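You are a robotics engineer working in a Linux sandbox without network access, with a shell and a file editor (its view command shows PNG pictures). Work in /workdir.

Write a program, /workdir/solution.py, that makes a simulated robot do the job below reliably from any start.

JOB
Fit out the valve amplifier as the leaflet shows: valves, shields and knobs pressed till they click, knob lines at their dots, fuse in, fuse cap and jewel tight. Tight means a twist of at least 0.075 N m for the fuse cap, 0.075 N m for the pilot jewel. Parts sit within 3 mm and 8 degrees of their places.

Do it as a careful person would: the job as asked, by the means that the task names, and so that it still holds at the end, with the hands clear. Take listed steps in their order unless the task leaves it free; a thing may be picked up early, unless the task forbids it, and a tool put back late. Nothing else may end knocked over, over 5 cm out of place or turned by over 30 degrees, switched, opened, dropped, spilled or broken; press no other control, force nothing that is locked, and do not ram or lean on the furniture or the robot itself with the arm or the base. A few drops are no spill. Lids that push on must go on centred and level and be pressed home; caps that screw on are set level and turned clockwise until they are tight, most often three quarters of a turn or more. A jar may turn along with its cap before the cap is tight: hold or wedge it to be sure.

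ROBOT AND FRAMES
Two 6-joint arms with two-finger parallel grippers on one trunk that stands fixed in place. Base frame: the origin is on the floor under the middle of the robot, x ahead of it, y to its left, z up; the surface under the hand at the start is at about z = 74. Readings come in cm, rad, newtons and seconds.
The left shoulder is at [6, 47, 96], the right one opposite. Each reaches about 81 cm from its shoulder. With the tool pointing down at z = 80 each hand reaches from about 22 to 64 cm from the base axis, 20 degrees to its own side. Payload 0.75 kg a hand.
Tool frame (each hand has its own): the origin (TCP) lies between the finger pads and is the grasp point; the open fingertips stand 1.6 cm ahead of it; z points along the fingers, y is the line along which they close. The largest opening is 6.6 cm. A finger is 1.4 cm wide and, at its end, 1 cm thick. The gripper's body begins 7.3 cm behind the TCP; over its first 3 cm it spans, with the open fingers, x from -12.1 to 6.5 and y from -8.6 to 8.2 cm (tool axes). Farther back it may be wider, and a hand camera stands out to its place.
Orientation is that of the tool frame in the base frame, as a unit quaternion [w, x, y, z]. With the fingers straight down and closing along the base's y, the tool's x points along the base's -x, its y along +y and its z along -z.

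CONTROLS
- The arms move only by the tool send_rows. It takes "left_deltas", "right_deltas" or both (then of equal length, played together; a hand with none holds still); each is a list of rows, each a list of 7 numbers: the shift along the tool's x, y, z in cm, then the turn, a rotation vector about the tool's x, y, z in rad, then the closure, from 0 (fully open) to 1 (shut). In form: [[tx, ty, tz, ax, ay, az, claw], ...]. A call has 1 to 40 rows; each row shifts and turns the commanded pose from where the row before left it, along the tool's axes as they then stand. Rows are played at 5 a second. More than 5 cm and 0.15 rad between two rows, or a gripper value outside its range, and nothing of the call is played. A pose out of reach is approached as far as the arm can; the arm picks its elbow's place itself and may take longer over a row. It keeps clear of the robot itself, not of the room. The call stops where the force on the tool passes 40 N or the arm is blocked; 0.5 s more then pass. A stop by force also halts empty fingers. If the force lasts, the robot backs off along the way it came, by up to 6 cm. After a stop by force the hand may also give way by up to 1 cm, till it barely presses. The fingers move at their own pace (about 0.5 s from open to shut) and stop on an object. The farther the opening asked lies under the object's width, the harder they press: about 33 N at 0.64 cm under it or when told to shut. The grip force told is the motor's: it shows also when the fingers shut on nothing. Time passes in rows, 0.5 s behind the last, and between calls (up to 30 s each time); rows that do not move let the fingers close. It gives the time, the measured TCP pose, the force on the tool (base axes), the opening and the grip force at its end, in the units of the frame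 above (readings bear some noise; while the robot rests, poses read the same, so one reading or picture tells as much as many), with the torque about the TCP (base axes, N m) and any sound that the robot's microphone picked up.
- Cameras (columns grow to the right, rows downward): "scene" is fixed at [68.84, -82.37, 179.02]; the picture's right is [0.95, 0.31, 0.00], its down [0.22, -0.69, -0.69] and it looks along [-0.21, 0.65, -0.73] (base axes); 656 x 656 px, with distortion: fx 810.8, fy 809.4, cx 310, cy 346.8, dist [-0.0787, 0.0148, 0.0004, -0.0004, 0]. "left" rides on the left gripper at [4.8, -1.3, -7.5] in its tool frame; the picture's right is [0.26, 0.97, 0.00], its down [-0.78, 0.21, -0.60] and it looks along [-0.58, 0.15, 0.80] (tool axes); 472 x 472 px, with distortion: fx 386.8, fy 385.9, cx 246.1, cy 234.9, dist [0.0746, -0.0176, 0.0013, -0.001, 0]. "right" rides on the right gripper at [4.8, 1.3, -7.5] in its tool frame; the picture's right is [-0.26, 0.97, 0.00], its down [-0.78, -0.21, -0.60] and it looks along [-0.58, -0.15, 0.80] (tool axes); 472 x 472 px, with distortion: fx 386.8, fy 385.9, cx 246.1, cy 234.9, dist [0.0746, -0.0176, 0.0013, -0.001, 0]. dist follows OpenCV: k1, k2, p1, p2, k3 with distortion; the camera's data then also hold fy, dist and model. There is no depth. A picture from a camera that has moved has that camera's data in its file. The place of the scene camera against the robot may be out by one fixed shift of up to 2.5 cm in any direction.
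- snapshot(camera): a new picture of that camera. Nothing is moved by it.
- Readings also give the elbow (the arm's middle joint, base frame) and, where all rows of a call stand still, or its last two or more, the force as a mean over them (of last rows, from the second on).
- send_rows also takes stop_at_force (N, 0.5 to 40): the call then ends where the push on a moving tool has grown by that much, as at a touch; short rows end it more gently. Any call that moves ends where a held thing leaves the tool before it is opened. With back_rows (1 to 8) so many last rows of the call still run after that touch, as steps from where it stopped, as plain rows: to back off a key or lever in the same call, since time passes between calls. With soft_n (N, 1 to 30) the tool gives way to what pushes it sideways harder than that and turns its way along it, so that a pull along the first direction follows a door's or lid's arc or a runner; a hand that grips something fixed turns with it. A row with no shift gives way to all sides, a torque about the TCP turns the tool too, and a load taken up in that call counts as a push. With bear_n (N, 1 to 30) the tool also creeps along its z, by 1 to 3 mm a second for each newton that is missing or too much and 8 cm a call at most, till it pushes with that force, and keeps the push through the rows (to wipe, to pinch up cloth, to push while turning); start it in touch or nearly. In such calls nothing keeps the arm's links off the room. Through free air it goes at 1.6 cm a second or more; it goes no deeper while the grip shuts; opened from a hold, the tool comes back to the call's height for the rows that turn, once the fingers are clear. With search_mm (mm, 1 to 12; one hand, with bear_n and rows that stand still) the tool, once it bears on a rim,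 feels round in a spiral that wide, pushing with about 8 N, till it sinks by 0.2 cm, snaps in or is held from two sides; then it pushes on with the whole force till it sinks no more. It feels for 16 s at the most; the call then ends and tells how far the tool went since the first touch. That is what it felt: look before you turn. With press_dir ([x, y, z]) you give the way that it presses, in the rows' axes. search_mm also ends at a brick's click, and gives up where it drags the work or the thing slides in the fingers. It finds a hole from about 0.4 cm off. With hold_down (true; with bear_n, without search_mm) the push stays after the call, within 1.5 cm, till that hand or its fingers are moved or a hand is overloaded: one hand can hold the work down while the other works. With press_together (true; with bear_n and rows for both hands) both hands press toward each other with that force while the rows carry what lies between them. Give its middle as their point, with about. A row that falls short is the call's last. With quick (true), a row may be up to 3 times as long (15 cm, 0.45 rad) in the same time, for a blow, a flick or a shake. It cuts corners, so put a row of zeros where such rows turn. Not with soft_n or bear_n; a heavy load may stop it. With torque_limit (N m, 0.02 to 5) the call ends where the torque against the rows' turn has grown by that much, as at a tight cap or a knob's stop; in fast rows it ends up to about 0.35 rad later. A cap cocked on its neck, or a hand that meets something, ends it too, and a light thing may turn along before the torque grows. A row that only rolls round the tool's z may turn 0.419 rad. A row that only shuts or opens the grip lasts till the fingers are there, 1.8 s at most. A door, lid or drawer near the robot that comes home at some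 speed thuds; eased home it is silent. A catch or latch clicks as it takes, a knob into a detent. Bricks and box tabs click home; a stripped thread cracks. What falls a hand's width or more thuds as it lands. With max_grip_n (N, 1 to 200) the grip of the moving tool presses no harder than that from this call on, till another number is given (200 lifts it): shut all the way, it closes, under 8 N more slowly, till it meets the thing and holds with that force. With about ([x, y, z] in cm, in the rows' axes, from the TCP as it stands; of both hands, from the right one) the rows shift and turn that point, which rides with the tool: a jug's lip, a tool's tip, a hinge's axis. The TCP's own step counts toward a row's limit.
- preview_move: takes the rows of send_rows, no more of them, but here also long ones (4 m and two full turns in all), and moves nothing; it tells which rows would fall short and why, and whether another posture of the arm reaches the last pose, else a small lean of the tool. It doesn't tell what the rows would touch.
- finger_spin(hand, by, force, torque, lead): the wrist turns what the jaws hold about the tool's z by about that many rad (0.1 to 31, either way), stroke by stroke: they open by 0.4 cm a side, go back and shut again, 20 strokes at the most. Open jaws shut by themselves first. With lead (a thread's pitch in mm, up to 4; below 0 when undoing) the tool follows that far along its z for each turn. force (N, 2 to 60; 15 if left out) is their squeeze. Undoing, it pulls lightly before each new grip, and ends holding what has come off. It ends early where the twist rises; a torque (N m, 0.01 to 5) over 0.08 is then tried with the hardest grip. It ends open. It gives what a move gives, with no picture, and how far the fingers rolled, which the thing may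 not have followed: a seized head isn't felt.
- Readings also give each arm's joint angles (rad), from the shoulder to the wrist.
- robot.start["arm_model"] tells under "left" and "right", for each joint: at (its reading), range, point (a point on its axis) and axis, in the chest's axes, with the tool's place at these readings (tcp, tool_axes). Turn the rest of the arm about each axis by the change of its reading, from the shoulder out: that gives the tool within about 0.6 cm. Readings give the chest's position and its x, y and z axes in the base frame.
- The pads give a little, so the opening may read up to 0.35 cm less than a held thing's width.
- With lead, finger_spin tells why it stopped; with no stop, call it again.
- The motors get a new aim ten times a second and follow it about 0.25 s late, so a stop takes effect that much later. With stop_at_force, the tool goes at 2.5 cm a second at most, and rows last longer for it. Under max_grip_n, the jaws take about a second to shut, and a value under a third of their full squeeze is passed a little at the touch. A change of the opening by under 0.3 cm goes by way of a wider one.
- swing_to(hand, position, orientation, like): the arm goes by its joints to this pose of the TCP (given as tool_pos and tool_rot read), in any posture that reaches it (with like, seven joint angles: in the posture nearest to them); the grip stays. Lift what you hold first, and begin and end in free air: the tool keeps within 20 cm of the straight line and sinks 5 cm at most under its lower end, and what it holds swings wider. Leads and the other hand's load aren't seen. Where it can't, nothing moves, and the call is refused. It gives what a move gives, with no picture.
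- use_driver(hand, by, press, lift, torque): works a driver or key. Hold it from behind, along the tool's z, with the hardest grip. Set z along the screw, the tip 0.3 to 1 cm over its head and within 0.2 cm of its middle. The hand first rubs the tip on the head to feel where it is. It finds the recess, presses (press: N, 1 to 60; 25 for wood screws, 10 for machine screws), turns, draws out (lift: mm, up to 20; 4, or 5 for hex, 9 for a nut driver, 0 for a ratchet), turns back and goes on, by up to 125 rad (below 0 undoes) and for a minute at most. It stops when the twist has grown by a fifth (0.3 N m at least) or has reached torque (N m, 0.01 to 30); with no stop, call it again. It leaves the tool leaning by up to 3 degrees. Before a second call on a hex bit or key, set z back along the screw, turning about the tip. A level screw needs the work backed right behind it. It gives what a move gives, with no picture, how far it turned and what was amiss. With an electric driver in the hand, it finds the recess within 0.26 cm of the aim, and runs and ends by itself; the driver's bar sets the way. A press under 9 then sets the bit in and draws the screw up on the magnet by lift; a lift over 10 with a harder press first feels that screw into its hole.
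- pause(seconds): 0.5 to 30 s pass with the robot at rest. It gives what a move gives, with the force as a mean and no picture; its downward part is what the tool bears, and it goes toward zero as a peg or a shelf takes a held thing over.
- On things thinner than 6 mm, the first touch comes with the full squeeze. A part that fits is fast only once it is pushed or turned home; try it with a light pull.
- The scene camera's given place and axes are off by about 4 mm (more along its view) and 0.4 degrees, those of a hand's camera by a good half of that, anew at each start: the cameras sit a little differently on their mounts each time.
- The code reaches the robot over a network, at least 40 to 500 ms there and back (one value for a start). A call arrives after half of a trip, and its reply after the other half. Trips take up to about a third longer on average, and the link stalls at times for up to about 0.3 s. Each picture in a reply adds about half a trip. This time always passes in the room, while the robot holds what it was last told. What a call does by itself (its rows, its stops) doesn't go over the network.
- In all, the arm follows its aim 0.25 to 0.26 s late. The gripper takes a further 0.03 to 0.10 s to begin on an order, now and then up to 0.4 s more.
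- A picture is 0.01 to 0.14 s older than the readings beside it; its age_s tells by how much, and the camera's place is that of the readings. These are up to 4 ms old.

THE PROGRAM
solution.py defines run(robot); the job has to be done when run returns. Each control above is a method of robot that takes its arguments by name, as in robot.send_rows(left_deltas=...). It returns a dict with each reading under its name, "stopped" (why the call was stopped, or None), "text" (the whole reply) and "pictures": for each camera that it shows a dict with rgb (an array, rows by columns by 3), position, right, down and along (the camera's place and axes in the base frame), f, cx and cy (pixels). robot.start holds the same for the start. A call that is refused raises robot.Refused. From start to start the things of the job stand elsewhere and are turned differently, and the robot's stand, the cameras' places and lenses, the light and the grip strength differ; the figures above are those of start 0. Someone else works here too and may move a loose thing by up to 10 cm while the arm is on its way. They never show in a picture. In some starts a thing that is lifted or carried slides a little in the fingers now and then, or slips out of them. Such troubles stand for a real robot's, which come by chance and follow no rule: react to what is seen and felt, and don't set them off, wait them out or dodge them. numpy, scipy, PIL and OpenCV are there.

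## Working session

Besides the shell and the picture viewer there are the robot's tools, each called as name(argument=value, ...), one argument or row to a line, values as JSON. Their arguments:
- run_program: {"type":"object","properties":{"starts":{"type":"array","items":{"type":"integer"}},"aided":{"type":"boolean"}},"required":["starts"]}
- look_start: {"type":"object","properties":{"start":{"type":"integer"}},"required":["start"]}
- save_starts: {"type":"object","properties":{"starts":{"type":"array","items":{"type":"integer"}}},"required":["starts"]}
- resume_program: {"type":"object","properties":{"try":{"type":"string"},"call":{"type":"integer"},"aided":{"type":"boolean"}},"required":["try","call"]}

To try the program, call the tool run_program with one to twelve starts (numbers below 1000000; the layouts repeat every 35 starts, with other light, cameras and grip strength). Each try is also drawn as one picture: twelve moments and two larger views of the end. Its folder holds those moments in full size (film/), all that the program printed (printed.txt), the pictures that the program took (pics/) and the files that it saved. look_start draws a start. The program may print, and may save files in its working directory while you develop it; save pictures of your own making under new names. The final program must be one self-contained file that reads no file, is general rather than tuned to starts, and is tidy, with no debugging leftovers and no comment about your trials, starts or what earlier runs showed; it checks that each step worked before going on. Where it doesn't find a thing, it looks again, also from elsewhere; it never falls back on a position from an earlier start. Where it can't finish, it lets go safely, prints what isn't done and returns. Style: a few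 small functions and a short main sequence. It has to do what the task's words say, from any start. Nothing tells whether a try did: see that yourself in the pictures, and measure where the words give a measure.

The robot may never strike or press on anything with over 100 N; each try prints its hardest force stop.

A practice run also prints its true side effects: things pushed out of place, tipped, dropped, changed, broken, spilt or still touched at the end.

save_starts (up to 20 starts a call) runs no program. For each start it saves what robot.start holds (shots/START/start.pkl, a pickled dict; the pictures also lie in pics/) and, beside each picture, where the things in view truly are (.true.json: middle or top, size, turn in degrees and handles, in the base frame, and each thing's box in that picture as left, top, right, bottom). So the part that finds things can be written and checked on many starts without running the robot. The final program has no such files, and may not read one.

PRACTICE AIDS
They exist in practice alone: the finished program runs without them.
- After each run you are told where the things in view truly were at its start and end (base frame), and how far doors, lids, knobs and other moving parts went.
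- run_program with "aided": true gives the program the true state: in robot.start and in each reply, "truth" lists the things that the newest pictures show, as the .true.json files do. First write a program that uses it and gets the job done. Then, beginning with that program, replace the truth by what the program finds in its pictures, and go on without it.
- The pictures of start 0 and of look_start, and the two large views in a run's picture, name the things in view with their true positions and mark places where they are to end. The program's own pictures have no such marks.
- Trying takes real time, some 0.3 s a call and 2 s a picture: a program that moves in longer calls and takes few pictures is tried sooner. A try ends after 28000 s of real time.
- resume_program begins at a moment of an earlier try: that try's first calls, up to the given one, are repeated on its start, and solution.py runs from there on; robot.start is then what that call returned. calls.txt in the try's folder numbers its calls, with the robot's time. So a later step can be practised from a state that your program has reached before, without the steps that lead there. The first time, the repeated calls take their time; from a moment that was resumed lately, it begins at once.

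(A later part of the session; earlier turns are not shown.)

```bash
cd /workdir && cat src/d_shape.py src/e_world.py src/f_move.py
```

```text
# ---------------------------------------------------------------- round shapes and their edges in a picture

def dome(radius, start, top):
    return [(radius * np.cos(a), start + (top - start) * np.sin(a)) for a in np.arange(0, 90, 18) * DEG] + [(0, top)]


class Shape:
    """A body of revolution: (radius, height) corners from foot to top, rings that mark it, a core seen through it."""

    def __init__(self, profile, rings=(), core=(0, 0, 0)):
        self.profile = corner = np.array(profile, float)
        self.radius, self.height = corner.max(0)
        along = np.diff(corner, axis=0)
        length = norm(along, axis=1)
        along /= length[:, None]
        normal, spacing = along[:, ::-1] * [1, -1], min(0.4, 0.12 + self.height / 20, self.radius / 2)
        self.sides = np.array([[*(corner[i] + along[i] * length[i] * (k + 0.5) / n), *normal[i]]
                               for i in range(len(along)) if normal[i, 0] > 0.2
                               for n in [max(1, round(length[i] / spacing))] for k in range(n)]
                              + [[core[0], h, 1, 0] for h in np.arange(*core[1:], spacing)])
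        rims = [(*corner[i + 1], *normal[i], *normal[i + 1]) for i in range(len(along) - 1)]
        rims += [(*ring, *ring[2:]) for ring in rings]
        self.rims = np.array([[*rim, 2 * np.pi * (k + 0.5) / n, i >= len(along) - 1] for i, rim in enumerate(rims)
                              for n in [round(2 * np.pi * rim[0] / spacing) + 3] for k in range(n)])
        self.levels = np.linspace(0, self.height, 80)
        self.girth = np.array([max(np.interp(h, b[:, 1], b[:, 0]) for b in (corner[i:i + 2] for i in range(len(along)))
                                   if b[0, 1] <= h <= b[1, 1]) for h in self.levels])
        self.thickness = 2 * self.radius_at(self.height / 2)

    def radius_at(self, height):
        return np.interp(height, self.levels, self.girth, -1, -1)

    def edges(self, pose, eye):
        """Points and directions of the edges that the shape at this pose shows to an eye."""
        ex, ey, up = place(inv(pose), [eye])[0]
        out = max(np.hypot(ex, ey), 1e-6)
        r, h, nr, nh = self.sides.T
        cos = (r - nh * (up - h) / nr) / out
        r, h, nr, nh, cos = (np.tile(v[abs(cos) < 0.95], 2) for v in (r, h, nr, nh, cos))
        sin = np.sqrt(1 - cos ** 2) * np.repeat([1, -1], len(cos) // 2)
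        points, ways = np.c_[r * cos, r * sin, h], np.c_[-nh * cos, -nh * sin, nr]
        r, h, ar, ah, br, bh, angle, mark = self.rims.T
        cos, sin = np.cos(angle), np.sin(angle)
        below, above = (a * (out * cos - r) + b * (up - h) > 0 for a, b in ((ar, ah), (br, bh)))
        sharp, convex = (ar * br + ah * bh < 0.8) | (mark > 0), ar * bh - ah * br > 0
        seen = (below & above & sharp) | ((below != above) & convex)
        points = np.r_[points, np.c_[r * cos, r * sin, h][seen]]
        ways = np.r_[ways, np.c_[-sin, cos, 0 * r][seen]]
        rays = [out, 0, up] - points
        probes = points + rays / norm(rays, axis=1)[:, None] * np.geomspace(0.15, 6, 10)[:, None, None]
        seen = (np.hypot(probes[..., 0], probes[..., 1]) > self.radius_at(probes[..., 2]) - 0.04).all(0)
        seen |= np.hypot(*points.T[:2]) < self.radius_at(points[:, 2]) - 0.2 - 9 * (ways[:, 2] < 1)
        frame = pose @ turn('z', np.arctan2(ey, ex))
        return place(frame, points[seen]), ways[seen] @ frame[:3, :3].T


def big_valve(top):
    return Shape([(0, 0), (0.9, 0), (0.97, 0.3), (0.97, 1.1), (1.6, 1.1), (1.6, 3.1), (1.48, 3.15),
                  *dome(1.48, top - 1.3, top)], core=(0.93, 4.2, top - 2.3))


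SHAPES = {
    'rectifier': big_valve(9.3),
    'power': big_valve(7.9),
    'preamp': Shape([(0, 0), (0.62, 0), (0.62, 0.7), (1.05, 0.7), *dome(1.05, 4.6, 5.5)], core=(0.67, 1.9, 3.6)),
    'shield': Shape([(0, 0), (1.3, 0), (1.3, 6.2), (0, 6.2)], [(0.7, 6.2, 0, 1)]),
    'fuse': Shape([(0, 0), (0.3, 0), (0.3, 3.2), (0, 3.2)], [(0.3, 0.6, 1, 0), (0.3, 2.6, 1, 0)]),
    'cap': Shape([(0, 0), (1.05, 0), (1.05, 2.2), (0, 2.2)], [(0.62, 0, 0, -1)]),
    'jewel': Shape([(0, 0), (1.04, 0), (1.04, 1.38), (0.76, 1.38), (0.76, 1.62), (0.39, 2.12), (0, 2.12)]),
    'knob': Shape([(0, 0), (1.3, 0), (1.3, 0.3), (1.0, 0.3), (1.0, 1.7), (0, 1.7)], [(0.3, 0, 0, -1)]),
}


RACK_TOP, RACK_HALF = 75.6, (8.5, 14.4)
LEAFLET_FACE, LEAFLET_HALF = turn('x', 61 * DEG) @ shift(21, 15.2), (21, 15.2)


# ---------------------------------------------------------------- what stands where

# Seats on the chassis in the leaflet's order, with the height of the rim and that of the seated part's foot.
Seat = namedtuple('Seat', 'kind x y rim foot')
SEATS = [Seat(*seat) for seat in (
         [('rectifier', -4.2, 5.8, 1.15, 0.0), ('power', 0.8, 5.8, 1.15, 0.0), ('power', 5.6, 5.8, 1.15, 0.0)]
         + [('preamp', x, 0.2, 0.97, 0.2) for x in (-4.2, 2.8, 9.8)]
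         + [('shield', x, 0.2, 0.97, 0.12) for x in (-4.2, 2.8, 9.8)]
         + [('fuse', -11.0, -0.4, 2.15, 0.3), ('cap', -11.0, -0.4, 2.15, 1.35), ('jewel', -11.2, -5.8, 1.05, 0.3)]
         + [('knob', -6.2 + 4.5 * i, -5.8, 1.1, 0.1) for i in range(5)])]
BIG, SCREWED, TURNED = ('rectifier', 'power'), ('cap', 'jewel'), ('cap', 'jewel', 'knob')
# Holes in the rack: kind, the x of each, their y and their depth.
RACK_HOLES = [(kind, (-5.65, 0, 5.65), y, depth) for kind, y, depth in
              [('rectifier', 12, 1.1), ('power', 12, 1.1), ('preamp', 2.4, 0.7)]] + [('fuse', (0,), -2.4, 1.2)]
SOCKET_RADIUS = {'rectifier': 1.6, 'power': 1.6, 'preamp': 1.15, 'fuse': 0.65, 'jewel': 0.7, 'knob': 0.3}


class Part:
    def __init__(self, kind, pose):
        self.kind, self.pose, self.seated = kind, pose, False

    @property
    def shape(self):
        return SHAPES[self.kind]

    @property
    def middle(self):
        return (self.pose @ shift(z=self.shape.height / 2))[:3, 3]

    @property
    def lying(self):
        return abs(self.pose[2, 2]) < 0.5


def box(frame, low, high, rounded=False):
    return inv(frame @ shift(*np.add(low, high) / 2)), np.subtract(high, low) / 2, rounded


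def cylinder(frame, radius, height):
    return box(frame, [-radius, -radius, 0], [radius, radius, height], True)


def clearance(solids, points, reach=3.0):
    """Distance of points from the nearest solid, negative inside, and at most reach."""
    flat = np.float32(points).reshape(-1, 3)
    least = np.full(len(flat), reach, np.float32)
    if len(flat):
        low, high, flat = flat.min(0), flat.max(0), np.ascontiguousarray(flat.T)
        for into, half, rounded in solids:
            if (abs(into[:3] @ [*(low + high) / 2, 1]) < abs(into[:3, :3]) @ (high - low) / 2 + half + reach).all():
                x, y, z = np.float32(into[:3, :3]) @ flat + np.float32(into[:3, 3:])
                a, b, c = np.float32(half)
                side = np.sqrt(x * x + y * y) - a if rounded else np.maximum(abs(x) - a, abs(y) - b)
                least = np.minimum(least, np.maximum(side, abs(z) - c))
    return least.reshape(np.shape(points)[:-1])


class World:
    """The robot's arms and all that has been seen on the bench."""

    def __init__(self, robot):
        self.rig = Rig(robot.start)
        self.arms = {hand: Arm(robot, self.rig, hand) for hand in SIDE}
        self.robot, self.parts, self.rack, self.leaflet, self.lost_at = robot, [], None, None, None
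        self.rig.x[24:] = 60, -15, -45 * DEG

    def seat(self, seat):
        return self.rig.chassis() @ shift(seat.x, seat.y, seat.foot)

    def loose(self, kind):
        return [part for part in self.parts if part.kind == kind and not part.seated]

    def furniture(self):
        """The chassis, the leaflet and the wall; what is not yet found gets generous room."""
        chassis = self.rig.chassis()
        solids = [box(shift(), [-30, -70, 80], [19, 70, 87]), box(chassis, [-14, -9, -6], [14, 9, 0]),
                  box(chassis, [-13.3, 2.3, 0], [-7.3, 9, 5.8]), box(chassis, [8.3, 3.3, 0], [13.5, 8.7, 4.6])]
        if self.leaflet is None:
            solids.append(box(chassis @ shift(0, 11, -6) @ turn('x', 61 * DEG), [-22, 0, -20], [40, 33, 0]))
        else:
            solids.append(box(self.leaflet @ LEAFLET_FACE, [-21, -15.2, -4], [21, 15.2, 0]))
        rack = chassis @ shift(-26, -3, -4.1) if self.rack is None else self.rack
        return solids + [box(rack, [-70, 27.3, 10], [70, 40, 15.5]), box(rack, [-70, 32.5, -2], [70, 60, 90])]

    def solids(self, skip=None):
        solids = self.furniture()
        if self.rack is not None:
            solids.append(box(self.rack, [-RACK_HALF[0], -RACK_HALF[1], -2], [*RACK_HALF, 0]))
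        solids += [cylinder(self.rig.chassis() @ shift(x, y), SOCKET_RADIUS[kind], rim)
                   for kind, x, y, rim, _ in SEATS if kind in SOCKET_RADIUS]
        return solids + [cylinder(p.pose, p.shape.radius, p.shape.height) for p in self.parts if p is not skip and p.pose is not None]

    def slack(self, poses, opening, skip=None, floor=TABLE, load=None, extra=()):
        """The room to spare about the hand, and about the points of its load, at each of these tool poses."""
        points, need = hand_points(opening)
        if load is not None:
            points, need = np.r_[points, load], np.r_[need, np.zeros(len(load))]
        points = place(poses, points)
        return (np.minimum(clearance(self.solids(skip) + list(extra), points), points[..., 2] - floor) - need).min(-1)


# ---------------------------------------------------------------- getting about

SAFE_HEIGHT = 85.0  # no loose part stands taller


class Trouble(Exception):
    """A step did not work out."""


def strain(q):
    """How awkward postures are; infinite where the arm can't take them."""
    bend, margin = q[..., 2] - ELBOW_SET, np.minimum(q - JOINT_MIN, JOINT_MAX - q).min(-1)
    cost = (0.3 * q[..., 3] ** 2 + 0.04 * q[..., 5] ** 2 + 4 * np.maximum(0.6 - bend, 0)
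            + 3 * np.maximum(0.45 - q[..., 4], 0) + 20 * np.maximum(0.12 - margin, 0))
    return np.where((bend > 0.22) & (margin > 0.03) & (q[..., 4] > 0.14) & (abs(q[..., 3]) < 1.9), cost, np.inf)


def raised(arm, pose, height):
    """The pose lifted, and drawn toward the shoulder as far as the arm's length demands."""
    pose = shift(z=height) @ pose
    wrist = pose[:3, 3] - HAND * pose[:3, 2] - shoulder(arm.hand)
    return shift(*wrist * min(0.0, 60.0 / norm(wrist) - 1)) @ pose


def load_points(arm):
    if arm.part is None:
        return None
    shape = arm.part.shape
    angle, height = grid(np.arange(6) * np.pi / 3, np.linspace(0, shape.height, 4)).T
    return place(arm.hold, np.c_[shape.radius * np.cos(angle), shape.radius * np.sin(angle), height])


def find_path(world, arm, goal, opening):
    """Postures that lead up from where the hand is, across over everything, and down to the goal."""
    start, load, home = arm.pose, load_points(arm), arm.joints(home_pose(arm.hand))
    opening = max(arm.opening, opening)
    others = [box(other.pose, [-13, -10, -26], [8, 10, 3]) for other in world.arms.values() if other is not arm]

    def room(path):
        steps = np.concatenate([np.linspace(a, b, 2 + int(abs(b - a).max() / 0.05)) for a, b in zip(path, path[1:])])
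        return world.slack(arm.rig.tool(arm.hand, steps), opening, arm.part, SAFE_HEIGHT, load, others).min()

    def column(pose, extra):
        heights = np.arange(0, 24, 1.5)
        poses = np.array([raised(arm, pose, h) for h in heights])
        free = world.slack(poses, opening, arm.part, SAFE_HEIGHT, load) > 0.8
        return list(arm.joints(poses[:free.argmax() + 1 + extra]))

    options = []
    for via, extra in grid([0, 1], [0, 2, 4, 7]):
        up, down = column(start, extra), column(goal, extra)[::-1]
        across = [up[-1]] + [np.r_[home[:4], home[4], (up[-1][5] + down[0][5]) / 2]] * via + [down[0]]
        options.append((min(room(across), 0.7), -len(options), up[1:], across[1:], down[1:]))
        if options[-1][0] >= 0.7:
            break
    spare, _, *path = max(options)
    if spare < min(0.0, world.slack(start, opening, arm.part, TABLE)) - 0.3:
        raise Trouble('no free way')
    return path


def travel(world, arm, goal, opening=None):
    for other in world.arms.values():
        if other is not arm and norm(other.pose[:3, 3] - home_pose(other.hand)[:3, 3]) > 4:
            go(world, other, home_pose(other.hand))
    go(world, arm, goal, opening)


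def go(world, arm, goal, opening=None):
    """Take the hand to a pose; with opening, set its fingers once it is up and clear."""
    up, across, down = find_path(world, arm, goal, opening or 0.0)
    arrived = not up or arm.follow(up, 1.5, rest=0)
    if opening:
        arm.claw = 1 - opening / 6.6
    if not (arrived and arm.follow(across, 3.0 if arm.part else 4.0) and (not down or arm.follow(down, 1.5))):
        raise Trouble('the arm was stopped on its way')


def home_pose(hand):
    return shift(25, -36 * SIDE[hand], 107) @ turn('z', 30 * DEG * SIDE[hand]) @ turn('y', np.pi)


def look_at(world, target, distance, earlier=(), hands=SIDE, wide=False):
    """Take a picture of a point from a new direction; wide is for calibrating, with the wrist in a new posture."""
    slant, bearing, roll = (grid([5, 18, 30, 42, 54], np.arange(0, 360, 30), np.arange(0, 360, 20)) * DEG).T
    cameras = (shift(*target) @ turn('z', bearing) @ turn('y', slant) @ shift(z=distance) @ turn('x', np.pi)
               @ turn('z', roll) @ turn('x', -10 * DEG))
    rays = target + (cameras[:, :3, 3] - target) * np.linspace(0.15, 0.7, 10)[:, None, None]
    base, options = 3 * (slant - 27 * DEG) ** 2 + 4 * (clearance(world.solids(), rays).min(0) < 0.8), []
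    for view in earlier:
        near = norm(cameras[:, :3, 3] - target - distance * unit(view.pose[:3, 3] - target), axis=1) / distance
        base = base + 3 * np.exp(-(near / 0.45) ** 2)
    for hand in hands:
        arm, poses = world.arms[hand], cameras @ inv(world.rig.eye(hand))
        q = arm.joints(poses)
        cost = base + 0.5 * strain(q) + 0.1 * abs(q - arm.q).sum(-1)
        for view in earlier:
            cost = cost + 3 * wide * (view.hand == hand) * np.exp(-((q - view.q)[:, 3:] ** 2).sum(-1))
        best = np.argsort(cost)[:150]
        free = world.slack(poses[best], 6.6, None, SAFE_HEIGHT) > 1.0
        options += [(cost[i], i, arm.hand, poses[i]) for i in best[free] if cost[i] < np.inf][:1]
    if not options:
        return look_at(world, target, distance + 3, earlier, hands, wide) if distance < 29 else None
    *_, hand, pose = min(options, key=lambda option: option[0])
    travel(world, world.arms[hand], pose, 6.6)
    return world.arms[hand].look(wide)
```

```bash
cd /workdir && cat src/g_see.py src/h_find.py
```

```text
# ---------------------------------------------------------------- finding shapes in pictures

def in_sight(view, points, solids):
    """Which points the view shows, with neither fingers nor solids in front of them."""
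    rays = view.pose[:3, 3] - points
    probes = points + rays / norm(rays, axis=1)[:, None] * np.r_[0.1, 0.8:16:1.2][:, None, None]
    return view.shows(points) & (clearance(solids, probes, 0.1) > -0.15).all(0)


def fit(shape, pose, views, frame, spread, solids=(), rounds=3):
    """Move a shape about a frame, within spread (cm, rad), till its edges meet those seen; gives pose and score."""
    spread, rng, moved = np.array(spread, float), np.random.default_rng(0), np.zeros(6)
    for k in range(rounds):
        now, width = frame @ step(moved) @ inv(frame) @ pose, spread * 0.45 ** k
        slopes, profiles, offsets = [], [], np.arange(-60, 61) * 0.5 * (2 if k == 0 else 1)
        for view in views:
            points, ways = shape.edges(now, view.pose[:3, 3])
            seen = in_sight(view, points, solids)
            points, (uv, normal, way) = points[seen], view.across(points[seen], ways[seen])
            nudges = [place(frame @ step(moved + d) @ inv(step(moved)) @ inv(frame), points) for d in np.eye(6) * 1e-3]
            slopes.append(((view.pixels(np.array(nudges)) - uv) * normal).sum(-1).T * 1e3)
            u, v = np.moveaxis(uv[:, None] + offsets[:, None] * normal[:, None], -1, 0)
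            profiles.append(map_coordinates(view.edges, [way[:, None] + 0 * u, v, u], np.float32, order=1) / 255)
        slopes, profiles = np.concatenate(slopes) / (offsets[1] - offsets[0]), np.concatenate(profiles)
        if len(profiles) < 12:
            return pose, 0.0
        best, rows = np.zeros(6), np.arange(len(profiles))
        for scale in (1.0, 0.5, 0.25):
            blur = max(0.6, 0.12 * scale * np.median(norm(slopes * width, axis=1)))
            smooth = gaussian_filter1d(profiles, blur)
            tries = best + np.r_[np.zeros((1, 6)), rng.normal(size=(250, 6))] * width * scale
            scores = smooth[rows, np.clip(np.rint(tries @ slopes.T).astype(int) + 60, 0, 120)].mean(1)
            ranks = np.argsort(scores * np.exp(-0.01 * (((moved + tries) / (spread + 1e-9)) ** 2).sum(1)))
            best = tries[ranks[-1]] if scale > 0.25 else tries[ranks[-4:]].mean(0)
        moved += best
    score = profiles[rows, np.clip(np.rint(slopes @ best).astype(int) + 60, 0, 120)].sum() / (len(rows) + 10)
    return frame @ step(moved) @ inv(frame) @ pose, float(score)


def find_chassis(world):
    """Look about till the chassis shows, with its labels where they belong."""
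    rig, views = world.rig, []
    for spot in [(58, -15), (56, -6), (58, -26), (64, -15), (48, -15)]:
        for view in filter(None, [look_at(world, np.array([*spot, PLATE]), 34, views, ['right'])]):
            views.append(view)
            guess, rig.x[24:] = rig.x[24:].copy(), find_board(view, redness(view.rgb), plate_pattern(3), PLATE, 3, spot)[1]
            if rig.learn(view, True):
                return views
            rig.x[24:] = guess
    raise Trouble('the chassis was not found')


def calibrate(world, hand, count):
    """Look at the labels from ever other sides till so many pictures have shown them well."""
    views = []
    for x, distance in [(-5, 28), (3, 24), (-4, 20), (5, 20), (-6, 26), (0, 22), (-8, 24), (-6, 30), (-7, 26), (-3, 30)]:
        x, distance = (min(x, -5), max(distance, 24)) if hand == 'left' else (x, distance)
        views += filter(None, [look_at(world, (world.rig.chassis() @ shift(x, -3))[:3, 3], distance, views[-4:], [hand], True)])
        if sum(view.labels > 0 for view in views) == count:
            return [view for view in views if view.labels]
    raise Trouble(f'the {hand} camera does not make out the labels on the chassis')


# ---------------------------------------------------------------- the survey of the bench

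def fit_board(views, images, pose, face, half, spread, solids):
    """Slide and turn a rectangle on the table till it holds what is bright in the images, and only that."""
    rng, best = np.random.default_rng(0), np.zeros(3)
    along = np.linspace(-0.95, 0.95, 14)
    rim = np.r_[grid(along, [-1, 1], [0]), grid([-1, 1], along, [0])]
    for k in range(9):
        band = (abs(rim) == 1) * rim * max(0.25, 2.5 * 0.7 ** k)
        points = place(face, np.r_[rim * [*half, 0] - band, rim * [*half, 0] + band])
        tries = best + np.r_[np.zeros((1, 3)), rng.normal(size=(300, 3))] * spread * 0.65 ** k
        score, spots = 0, place(pose @ shift(*tries.T[:2]) @ turn('z', tries[:, 2]), points)
        for view, image in zip(views, images):
            seen = view.sample(view.free, spots) & in_sight(view, spots[0], solids)
            inside, outside = np.split(np.where(seen, view.sample(image, spots), np.nan), 2, axis=1)
            score = score + np.nansum(inside - outside, 1)
        best = tries[np.argsort(score)[-3:]].mean(0)
    return pose @ shift(*best[:2]) @ turn('z', best[2])


def tint(view, warm, cool, low, high):
    """How much one colour channel outweighs another."""
    warm, cool = np.float32(view.rgb[..., warm]), np.float32(view.rgb[..., cool])
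    return np.clip((warm - cool) / (warm + cool + 40), low, high)


def find_furniture(world, views):
    solids, guess = world.furniture()[1:4], world.rig.chassis() @ shift(-26.5, 4.5, RACK_TOP - PLATE)
    world.rack = fit_board(views, [tint(view, 1, 2, 0.03, 0.16) for view in views], guess, shift(), RACK_HALF,
                           [1.5, 4, 0.1], solids)
    world.leaflet = fit_board(views, [tint(view, 0, 1, -0.06, 0.05) for view in views],
                              world.rack @ shift(19, 9.5, TABLE - RACK_TOP), LEAFLET_FACE, LEAFLET_HALF, [2, 1.2, 0.05], solids)


def support(world, points):
    """The height of what a thing would rest on at these places."""
    on_rack = (abs(place(inv(world.rack), points)[..., :2]) < np.add(RACK_HALF, 0.6)).all(-1)
    on_plate = (abs(place(inv(world.rig.chassis()), points)[..., :2]) < (14, 9)).all(-1)
    return np.where(on_plate, PLATE, np.where(on_rack, RACK_TOP, TABLE))


def hole_distance(world, points):
    holes = place(world.rack, [(x, y, 0) for _, xs, y, _ in RACK_HOLES for x in xs])
    return norm((points[..., None, :] - holes)[..., :2], axis=-1).min(-1)


def table_margin(world, points):
    """How far inside the table's edges points lie."""
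    x, y, _ = np.moveaxis(place(inv(world.rack), points), -1, 0)
    return np.minimum(np.minimum(y + 22, 31 - y), np.minimum(0.65 * x + 0.76 * y + 20, x + 27))


def bench(world, spacing):
    """Places on the table, the rack and the chassis where a loose part may be."""
    spots = place(world.rack, grid(np.arange(-26, 44, spacing), np.arange(-22, 30, spacing), [0]))
    spots = spots[table_margin(world, spots) > 0]
    spots[:, 2] = support(world, spots)
    chassis_x, leaflet_x = (place(inv(frame), spots)[:, 0] for frame in (world.rig.chassis(), world.leaflet))
    return spots[(clearance(world.furniture(), spots + UP) > 0.5) & ((leaflet_x < -0.5) | (spots[:, 2] == PLATE)) & (chassis_x < 14)]


def resting(kind, tilt, yaw):
    """The pose of a part that stands, lies or stands on its head at the origin."""
    shape = SHAPES[kind]
    lift = shape.thickness / 2 if tilt == 90 else shape.height / 2
    return turn('z', yaw) @ shift(z=lift) @ turn('y', tilt * DEG) @ shift(z=-shape.height / 2)


def sightings(world, views, spots):
    solids = world.furniture()
    return np.array([in_sight(view, spots + UP, solids) & (norm(spots - view.pose[:3, 3], axis=1) < 42) for view in views])


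def busy_tiles(world, views, spots):
    """The places that show edges in most views, tile by tile, with the views that show them."""
    busy, free = (np.array([view.sample(getattr(view, name), spots + UP) for view in views]) for name in ('busy', 'free'))
    spots = spots[((busy & free).sum(0) >= np.maximum(2, 0.6 * free.sum(0)))
                  & (clearance([cylinder(p.pose, p.shape.radius, p.shape.height) for p in world.parts], spots + UP) > 0.6)]
    spots = spots[hole_distance(world, spots) > 1.2]
    tiles, numbers = [], spots // [6, 6, 1] @ [1, 100, 10000]
    for tile in (spots[numbers == number] for number in np.unique(numbers)):
        seen = sightings(world, views, tile)
        best = np.argsort(0.005 * norm([view.pose[:3, 3] - tile[0] for view in views], axis=1) - seen.mean(1))[:6]
        tiles.append((tile, [(views[i], seen[i]) for i in best if seen[i].any()]))
    return [tile for tile in tiles if len(tile[1]) >= 2]


def sweep(kind, tilt, tiles, views, count):
    """The parts of a kind, at a tilt, whose edges would best match those in the pictures."""
    shape, found, parts = SHAPES[kind], [], []
    for yaw in np.arange(0, 360, 20 if shape.height > 4 else 30) * DEG if tilt == 90 else [0]:
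        rest = resting(kind, tilt, yaw)
        for spots, sights in tiles:
            middle, total, weight = spots.mean(0), 0, 0.7
            for view, seen in sights:
                points, ways = shape.edges(shift(*middle) @ rest, view.pose[:3, 3])
                points, ways = points[::1 + len(points) // 50], ways[::1 + len(points) // 50]
                hits = view.sample(view.coarse, points + (spots - middle)[:, None], view.across(points, ways)[2])
                total, weight = total + seen * hits.mean(1), weight + seen
            score = total / weight / 128
            for _ in range(3):
                best = score.argmax()
                found.append((score[best], spots[best], rest))
                score[norm(spots - spots[best], axis=1) < 1.8] = -9
    half = shift(z=shape.height / 2)
    for score, spot, rest in sorted(found, key=lambda f: -f[0]):
        part = Part(kind, shift(*spot) @ rest)
        if len(parts) < 20 and all(norm(part.middle - other.middle) > 1.8 for _, other in parts):
            parts += [(score, part)] + [(score, Part(kind, part.pose @ half @ turn('x', np.pi) @ inv(half)))] * (tilt == 90)
    parts.sort(key=lambda pair: -pair[0] - 0.6 * paint(pair[1], nearest(views, pair[1].middle, 4), []))
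    return [part for _, part in parts[:count * (1 + (tilt == 90))]]


def colours(part, views, solids, height, depth):
    """Brightness, brownness and redness of the side that a part shows, at a height and a depth under its skin."""
    angle, height = grid(np.arange(16) * np.pi / 8, height + np.array([-0.3, 0, 0.3])).T
    circle, found = np.c_[np.cos(angle), np.sin(angle), 0 * angle], []
    skin = place(part.pose, (1 - depth) * part.shape.radius_at(height)[:, None] * circle + height[:, None] * UP)
    for view in views:
        facing = circle @ unit(place(inv(part.pose), [view.pose[:3, 3]])[0])
        seen = in_sight(view, skin, solids) & ((facing > max(0.15, 0.6 * facing.max())) | (depth > 0.5))
        if seen.sum() > 2:
            red, green, blue = view.sample(view.rgb, skin[seen]).T + 6.0
            around = view.sample(view.rgb, skin.mean(0) + (part.shape.radius + 1.2) * circle)[:, 2] + 6.0
            rosy = 1 - 3 * green / (red + green + blue)
            found.append((np.median(blue) / np.median(around), np.median(rosy + (red - green) / (red + green)),
                          np.percentile(rosy, 75)))
    return np.median(found, 0) if found else (0.4, 0.135, 0.1)


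def paint(part, views, solids):
    """How well a part's colours suit its kind, as a bonus or a penalty for its score."""
    if part.kind in BIG:
        brown = colours(part, views, solids, 2.4, 0.03)[1]
        part.look = 0, brown  #DBG
        return np.clip((brown - 0.135) * (2 if part.kind == 'rectifier' else -2), -0.12, 0.04)
    bright, _, red = colours(part, views, solids, {'knob': 1.2, 'cap': 1.2, 'jewel': 1.7}.get(part.kind, 2.0), 0.7)
    if part.kind in ('knob', 'cap'):
        bright = colours(part, views, solids, 1.0, 0.05)[0]
    part.look = bright, red  #DBG
    bonus = {'cap': 0.38 - bright, 'jewel': red - 0.15}.get(part.kind, min(bright - 0.4, 0.15 - red, 0.0))
    return np.clip(bonus, -0.15, 0.04)


def nearest(views, point, count):
    return sorted((view for view in views if view.shows(point[None])[0]), key=lambda view: norm(view.pose[:3, 3] - point))[:count]


def refit(world, part, views, spread=0.3):
    """Bring a resting part's pose into line with the pictures; tells how sure they make it."""
    views, solids = nearest(views, part.middle, 6), world.solids(part)
    if not views:
        return 0.0
    swing = part.lying * spread / part.shape.height ** 0.5
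    part.pose, score = fit(part.shape, part.pose, views, shift(*part.middle), [spread, spread, 0.08, 0, 0, swing], solids)
    unusual = part.pose[2, 2] < 0.5 and part.kind not in (*BIG, 'knob')
    return score + paint(part, views, solids) - 0.06 * unusual + 0.05 * (hole_distance(world, part.pose[:3, 3]) < 0.5)


def missing(world):
    """How many parts of each kind are still to be found; a big valve may turn out to be of either kind."""
    counts = Counter(seat.kind for seat in SEATS)
    counts.subtract(part.kind for part in world.parts)
    counts['rectifier'] = counts['power'] = counts['rectifier'] + counts['power']
    return +counts


def sort_valves(world, views):
    """Tell the rectifier, with its taller glass and browner base, from the power valves."""
    valves = [part for part in world.parts if part.kind in BIG and not part.seated]
    leads, poses = [], []
    for part in valves:
        scores, found = [], part.pose
        for kind in BIG:
            part.kind, part.pose = kind, found
            scores.append(refit(world, part, views))
            poses.append(part.pose)
        leads.append(scores[0] - scores[1])
    LOG('leads', np.round(leads, 2))  #DBG
    for i, part in enumerate(valves):
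        choice = int(len(valves) < 3 or i != np.argmax(leads))
        part.kind, part.pose = BIG[choice], poses[2 * i + choice]


def find_parts(world, views, spots):
    """Add to the world those of its missing parts that the views show at these places, the surest first."""
    def wanted(part):
        axis = place(part.pose, np.linspace([0, 0, 0], [0, 0, part.shape.height], 5))
        others = [cylinder(p.pose, p.shape.thickness / 2, p.shape.height) for p in world.parts]
        return part.kind in missing(world) and clearance(others, axis).min() > 0.3 * part.shape.thickness

    candidates = [Part(kind, world.rack @ shift(x, y, -depth)) for kind, xs, y, depth in RACK_HOLES for x in xs]
    for tilts, enough, later in (([0], 0.3, BIG), ([], 0.28, ()), ([180, 90], 0.19, ())):
        tiles = busy_tiles(world, views, spots) if tilts and missing(world) else []
        candidates += [part for kind, count in missing(world).items() for tilt in tilts
                       if tilt != 180 or kind in ('knob', 'cap') for part in sweep(kind, tilt, tiles, views, count + 3)]
        scored = sorted(((refit(world, part, views), part) for part in filter(wanted, candidates)), key=lambda pair: -pair[0])
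        candidates = [part for score, part in scored if score > 0.08]
        for score, part in scored:
            if score > enough and part.kind not in later and wanted(part):
                part.score = score  #DBG
                world.parts.append(part)
        world.scored = scored or world.scored  #DBG
    if not set(BIG) & set(missing(world)):
        sort_valves(world, views)


def survey(world, spots, views=()):
    """Look at these places till each has been seen from three sides, and find the missing parts there."""
    views, marks, tried = list(views), spots[::97], 0.0
    while missing(world):
        seen = sightings(world, views, marks) if views else np.zeros((0, len(marks)), bool)
        want = np.maximum(3 - seen.sum(0) - tried, 0)
        near = norm(marks - marks[:, None], axis=-1) < 9
        best = (near @ want).argmax()
        if near[best] @ want < 4:
            return find_parts(world, views, spots)
        tried = tried + 0.6 * near[best]
        views += filter(None, [look_at(world, marks[best] + UP, 29, [v for v, s in zip(views, seen[:, best]) if s])])
```

```bash
cd /workdir && cat src/i_plan.py src/j_hand.py
```

```text
# ---------------------------------------------------------------- choosing grasps

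GRIP_HEIGHTS = {'rectifier': (4.6, 6.0, 7.3), 'power': (4.3, 5.2, 6.1), 'preamp': (3.0, 3.9), 'shield': (3.4, 4.4, 5.3),
                'fuse': (2.65,), 'cap': (1.25,), 'jewel': (0.9,), 'knob': (1.05,)}
ANGLES = np.arange(0, 360, 15) * DEG
YAWS = turn('z', ANGLES)
STROKE, BACK = 60 * DEG, 4.5


def open_width(part):
    return part.shape.thickness + 1.0


def all_holds(kind):
    """A part's pose in the tool frame, for each way to hold it across its axis."""
    height, slant = grid(GRIP_HEIGHTS[kind], np.arange(-180, 180, 7.5) * DEG).T
    return PAD @ turn('y', slant - np.pi) @ shift(z=-height)


def grasp_costs(world, arm, part, pose, holds, exact=True, seated=False):
    """The cost of each hold, at each yaw about the part's axis, of a part at a pose; exact minds all obstacles."""
    tools, lift = pose @ YAWS @ inv(holds)[:, None], 7.0 if seated and part.kind == 'shield' else 3.0
    tilt = np.arccos(np.clip(-tools[..., 2, 2], -1, 1))
    cost = np.where(tilt < 85 * DEG, (2.0 if seated else 1.0) * tilt ** 2, np.inf)
    for height in (0.0, lift):
        cost[cost < np.inf] += strain(arm.joints(shift(z=height) @ tools[cost < np.inf])) / 2
    (points, need), able = hand_points(open_width(part)), cost < np.inf
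    room = (tools[able][:, 2, :3] @ points.T + tools[able][:, 2, 3:] - TABLE - need).min(-1)
    for height, back in [(0, 0), (0, 2), (0, BACK), (1.5, 0), (4, 0), (8, 0), (4, BACK)] if exact else ():
        poses = shift(z=height) @ tools[able][room > 0] @ shift(z=-back)
        room[room > 0] = np.minimum(room[room > 0], world.slack(poses, open_width(part), part))
    cost[able] += np.where(room > 0, 5 * np.maximum(0.6 - room, 0) ** 2, np.inf)
    if seated and part.kind in TURNED:
        cost = maximum_filter1d(cost, 5, mode='wrap')
    return cost + seated * 0.08 * (inv(holds) @ PAD)[:, None, 2, 3]


def relay_poses(world, part):
    """Free places, some way apart, where a part could be stood or laid between two grasps."""
    spots, solids, poses = bench(world, 1.5), world.solids(part), []
    spots = spots[(spots[:, 2] < PLATE) & (norm(spots - shoulder('right'), axis=1) < 76)]
    for tilt, yaw in [(0, 0)] + [(90, yaw) for yaw in np.arange(0, 360, 30) * DEG]:
        rest = resting(part.kind, tilt, yaw)
        axis = spots[:, None] + place(rest, np.linspace([0, 0, 0], [0, 0, part.shape.height], 4)) * [1, 1, 0]
        rim = (axis[:, :, None] + 2.0 * YAWS[::4, :3, 0]).reshape(len(spots), -1, 3)
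        room = np.minimum(clearance(solids[:6] + solids[7:], axis + UP, 6.0).min(1) - part.shape.radius,
                          table_margin(world, axis).min(1))
        room[(support(world, rim) != spots[:, 2:]).any(1) | (hole_distance(world, axis).min(1) < 2.4)] = 0
        for _ in range(10 if tilt == 0 else 5):
            best = (room - 0.04 * norm(spots - shoulder('right'), axis=1)).argmax()
            if room[best] > 1.8:
                poses.append(shift(*spots[best]) @ rest)
            room[norm(spots - spots[best], axis=1) < 5] = -9
    return poses


def cheapest_route(world, part, stops):
    """Cost and first leg (arm, hold, next stop) of the best chain of grasps from the first stop to the second."""
    holds, arms, known = all_holds(part.kind), list(world.arms.values()), set()
    costs = np.array([[grasp_costs(world, arm, part, pose, holds, False, i == 1).min(-1) for arm in arms]
                      for i, pose in enumerate(stops)])
    while True:
        legs = (costs[:, None] + costs).reshape(len(stops), len(stops), -1)
        total, after = dijkstra(legs.min(-1) + 2.5, indices=1, return_predecessors=True)
        if total[0] == np.inf:
            return np.inf, None, None, None
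        route = [0]
        while route[-1] != 1:
            route.append(after[route[-1]])
        ways = [divmod(legs[a, b].argmin(), len(holds)) for a, b in zip(route, route[1:])]
        unsure = {(stop, hand) for i, (hand, _) in enumerate(ways) for stop in route[i:i + 2]} - known
        if not unsure:
            LOG('route',round(total[0],1),'>'.join('%s%d/%.1f%s'%(arms[h].hand[0],round(-180+7.5*(w%48)),GRIP_HEIGHTS[part.kind][w//48],'L'*int(abs(stops[b][2,2])<.5)) for (h,w),b in zip(ways,route[1:])))  #DBG
            return total[0], arms[ways[0][0]], holds[ways[0][1]], None if route[1] == 1 else stops[route[1]]
        for stop, hand in unsure:
            costs[stop, hand] = grasp_costs(world, arms[hand], part, stops[stop], holds, True, stop == 1).min(-1)
        known |= unsure


def plan(world, part, seat):
    """The arm and the hold for a part's next move, and where to set it down (None: at its seat)."""
    cost, *leg = cheapest_route(world, part, [part.pose, world.seat(seat)])
    if cost > 7:
        cost, *leg = cheapest_route(world, part, [part.pose, world.seat(seat)] + relay_poses(world, part))
    if cost == np.inf:
        raise Trouble(f'no way to take the {part.kind} to its seat')
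    return leg


def best_yaw(world, arm, part, pose, hold, seated=False, liking=0.0):
    """The part's pose turned about its axis so as to suit the hand best."""
    cost = grasp_costs(world, arm, part, pose, hold[None], True, seated)[0] + liking
    if cost.min() == np.inf:
        raise Trouble(f'the hand finds no room at the {part.kind}')
    return YAWS[cost.argmin()]


# ---------------------------------------------------------------- picking up and setting down

def lose(world, part, where):
    world.parts.remove(part)
    world.lost_at = where


def sight(world, arm, part, tool):
    """Hover before a grasp and correct the part's pose by the hand's own picture; tells how far it was off."""
    travel(world, arm, tool @ shift(z=-BACK), open_width(part))
    view, before = arm.look(), part.middle
    score = refit(world, part, [view.moved(arm.pose @ arm.rig.eye(arm.hand))], 0.35)
    LOG('sight %.2f' % score, ((part.middle - before) * 10).round(), miss(world, part))  #DBG
    if score < 0.15:
        lose(world, part, before)
        raise Trouble(f'the {part.kind} is no longer where it was')
    return norm(part.middle - before)


def close_on(arm, tool):
    if not (arm.line(tool @ shift(z=-1.5)) and arm.settle(tool, 0.12, 3)):
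        raise Trouble('the hand met something')
    arm.grip()


def pick(world, arm, part, hold):
    for _ in range(3):
        yaw = best_yaw(world, arm, part, part.pose, hold)
        if sight(world, arm, part, part.pose @ yaw @ inv(hold)) < 0.5:
            break
    close_on(arm, part.pose @ yaw @ inv(hold))
    start, pad = arm.pose, inv(part.pose @ yaw) @ arm.pose @ PAD
    LOG('grip', arm.opening, arm.reply[arm.hand + '_grip_force'], (gap(part.pose @ yaw @ inv(hold), start)[:3] * 10).round())  #DBG
    arm.part, arm.hold = part, PAD @ turn('y', np.arctan2(pad[2, 0], pad[0, 0])) @ shift(-pad[0, 3], 0, -pad[2, 3])
    if not arm.holding:
        let_go(arm)
        lose(world, part, part.middle)
        raise Trouble(f'the fingers missed the {part.kind}')
    part.pose = None
    if not (arm.line(shift(z=1.6) @ start, 0.6) and arm.line(shift(z=3) @ start)):
        raise Trouble(f'the {part.kind} did not come up')


def let_go(arm):
    """Open the fingers and draw them back from their part."""
    arm.grip(open_width(arm.part))
    arm.part = None
    arm.line(arm.pose @ shift(z=-BACK))


def hover(world, arm, pose, height):
    """Carry the part above a pose and measure its hold; gives the view and the tool pose that takes it there."""
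    travel(world, arm, shift(z=height) @ pose @ inv(arm.hold))
    view, shape, eye = arm.look(), arm.part.shape, arm.rig.eye(arm.hand)
    if not arm.holding:
        raise Trouble(f'the {arm.part.kind} slipped out of the fingers')
    before=arm.hold  #DBG
    arm.hold, score = fit(shape, arm.hold, [view.moved(eye)], PAD, [0.15, 0.03, 0.15, 0, 0.008 * shape.height, 0])
    LOG('hold %.2f' % score, (gap(before, arm.hold) * [10, 10, 10, 57, 57, 57])[[0,2,4]].round(), miss(world, arm.part, view.pose @ inv(eye) @ arm.hold, True))  #DBG
    return view, arm.pose @ eye @ inv(view.pose) @ pose @ inv(arm.hold)


def lower(arm, tool, rim, gentle, firm):
    """Feel the way down to a pose, pushing gently at a rim that high above it and firmly once past that.

    Gives how far the foot of the held part ends from its place."""
    lag, force = np.where(np.arange(6) == 1, arm.lag[1], 0.5 * (arm.aim - arm.q)), 0.0
    miss = ((arm.pose - tool) @ arm.hold)[:3, 3]
    for _ in range(30):
        height = miss[2]
        if height > rim:
            lag = lag + np.clip(0.6 * (arm.joints(shift(z=height) @ tool) - arm.q), -0.004, 0.004)
        q = arm.joints(shift(z=height - 0.25) @ tool)
        moved = arm.send([q + lag + arm.push(q, np.maximum(force - 3 * Arm.SUPPLE, 0))])
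        miss = ((arm.pose - tool) @ arm.hold)[:3, 3]
        LOG('  f', force, (miss * 10).round(1), 'F', np.round(arm.reply[arm.hand + '_contact_force']), arm.heard)  #DBG
        force += 3.0 * (height - miss[2] < 0.1)
        if not moved or arm.clicked or force > np.interp(rim - miss[2], [0.05, 0.3], [gentle, firm]) or (
                norm(miss[:2]) > 0.7 or miss[2] < -0.5):
            break
    arm.send([arm.q + np.where(np.arange(6) == 1, arm.lag[1], 0.5 * lag)])
    return miss


def set_down(world, arm, pose):
    _, tool = hover(world, arm, pose @ best_yaw(world, arm, arm.part, pose, arm.hold), 2.0)
    arm.settle(shift(z=0.5) @ tool, 0.15, 2)
    arm.heard = ''
    if lower(arm, tool, 0.0, 3, 3)[2] > 0.6:
        raise Trouble(f'something is in the way of the {arm.part.kind}')
    arm.part.pose = shift(*(arm.pose @ arm.hold - pose)[:2, 3]) @ pose
    let_go(arm)


def empty_hands(world):
    """Set down what a hand still holds, and note what has fallen out of one."""
    for arm in world.arms.values():
        arm.send([], 2)
        if arm.holding and not arm.part.seated:
            poses = relay_poses(world, arm.part)
            costs = [grasp_costs(world, arm, arm.part, pose, arm.hold[None]).min() for pose in poses]
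            set_down(world, arm, poses[np.argmin(costs)])
        elif arm.part is not None:
            if not arm.part.seated:
                lose(world, arm.part, arm.pose[:3, 3])
            let_go(arm)
```

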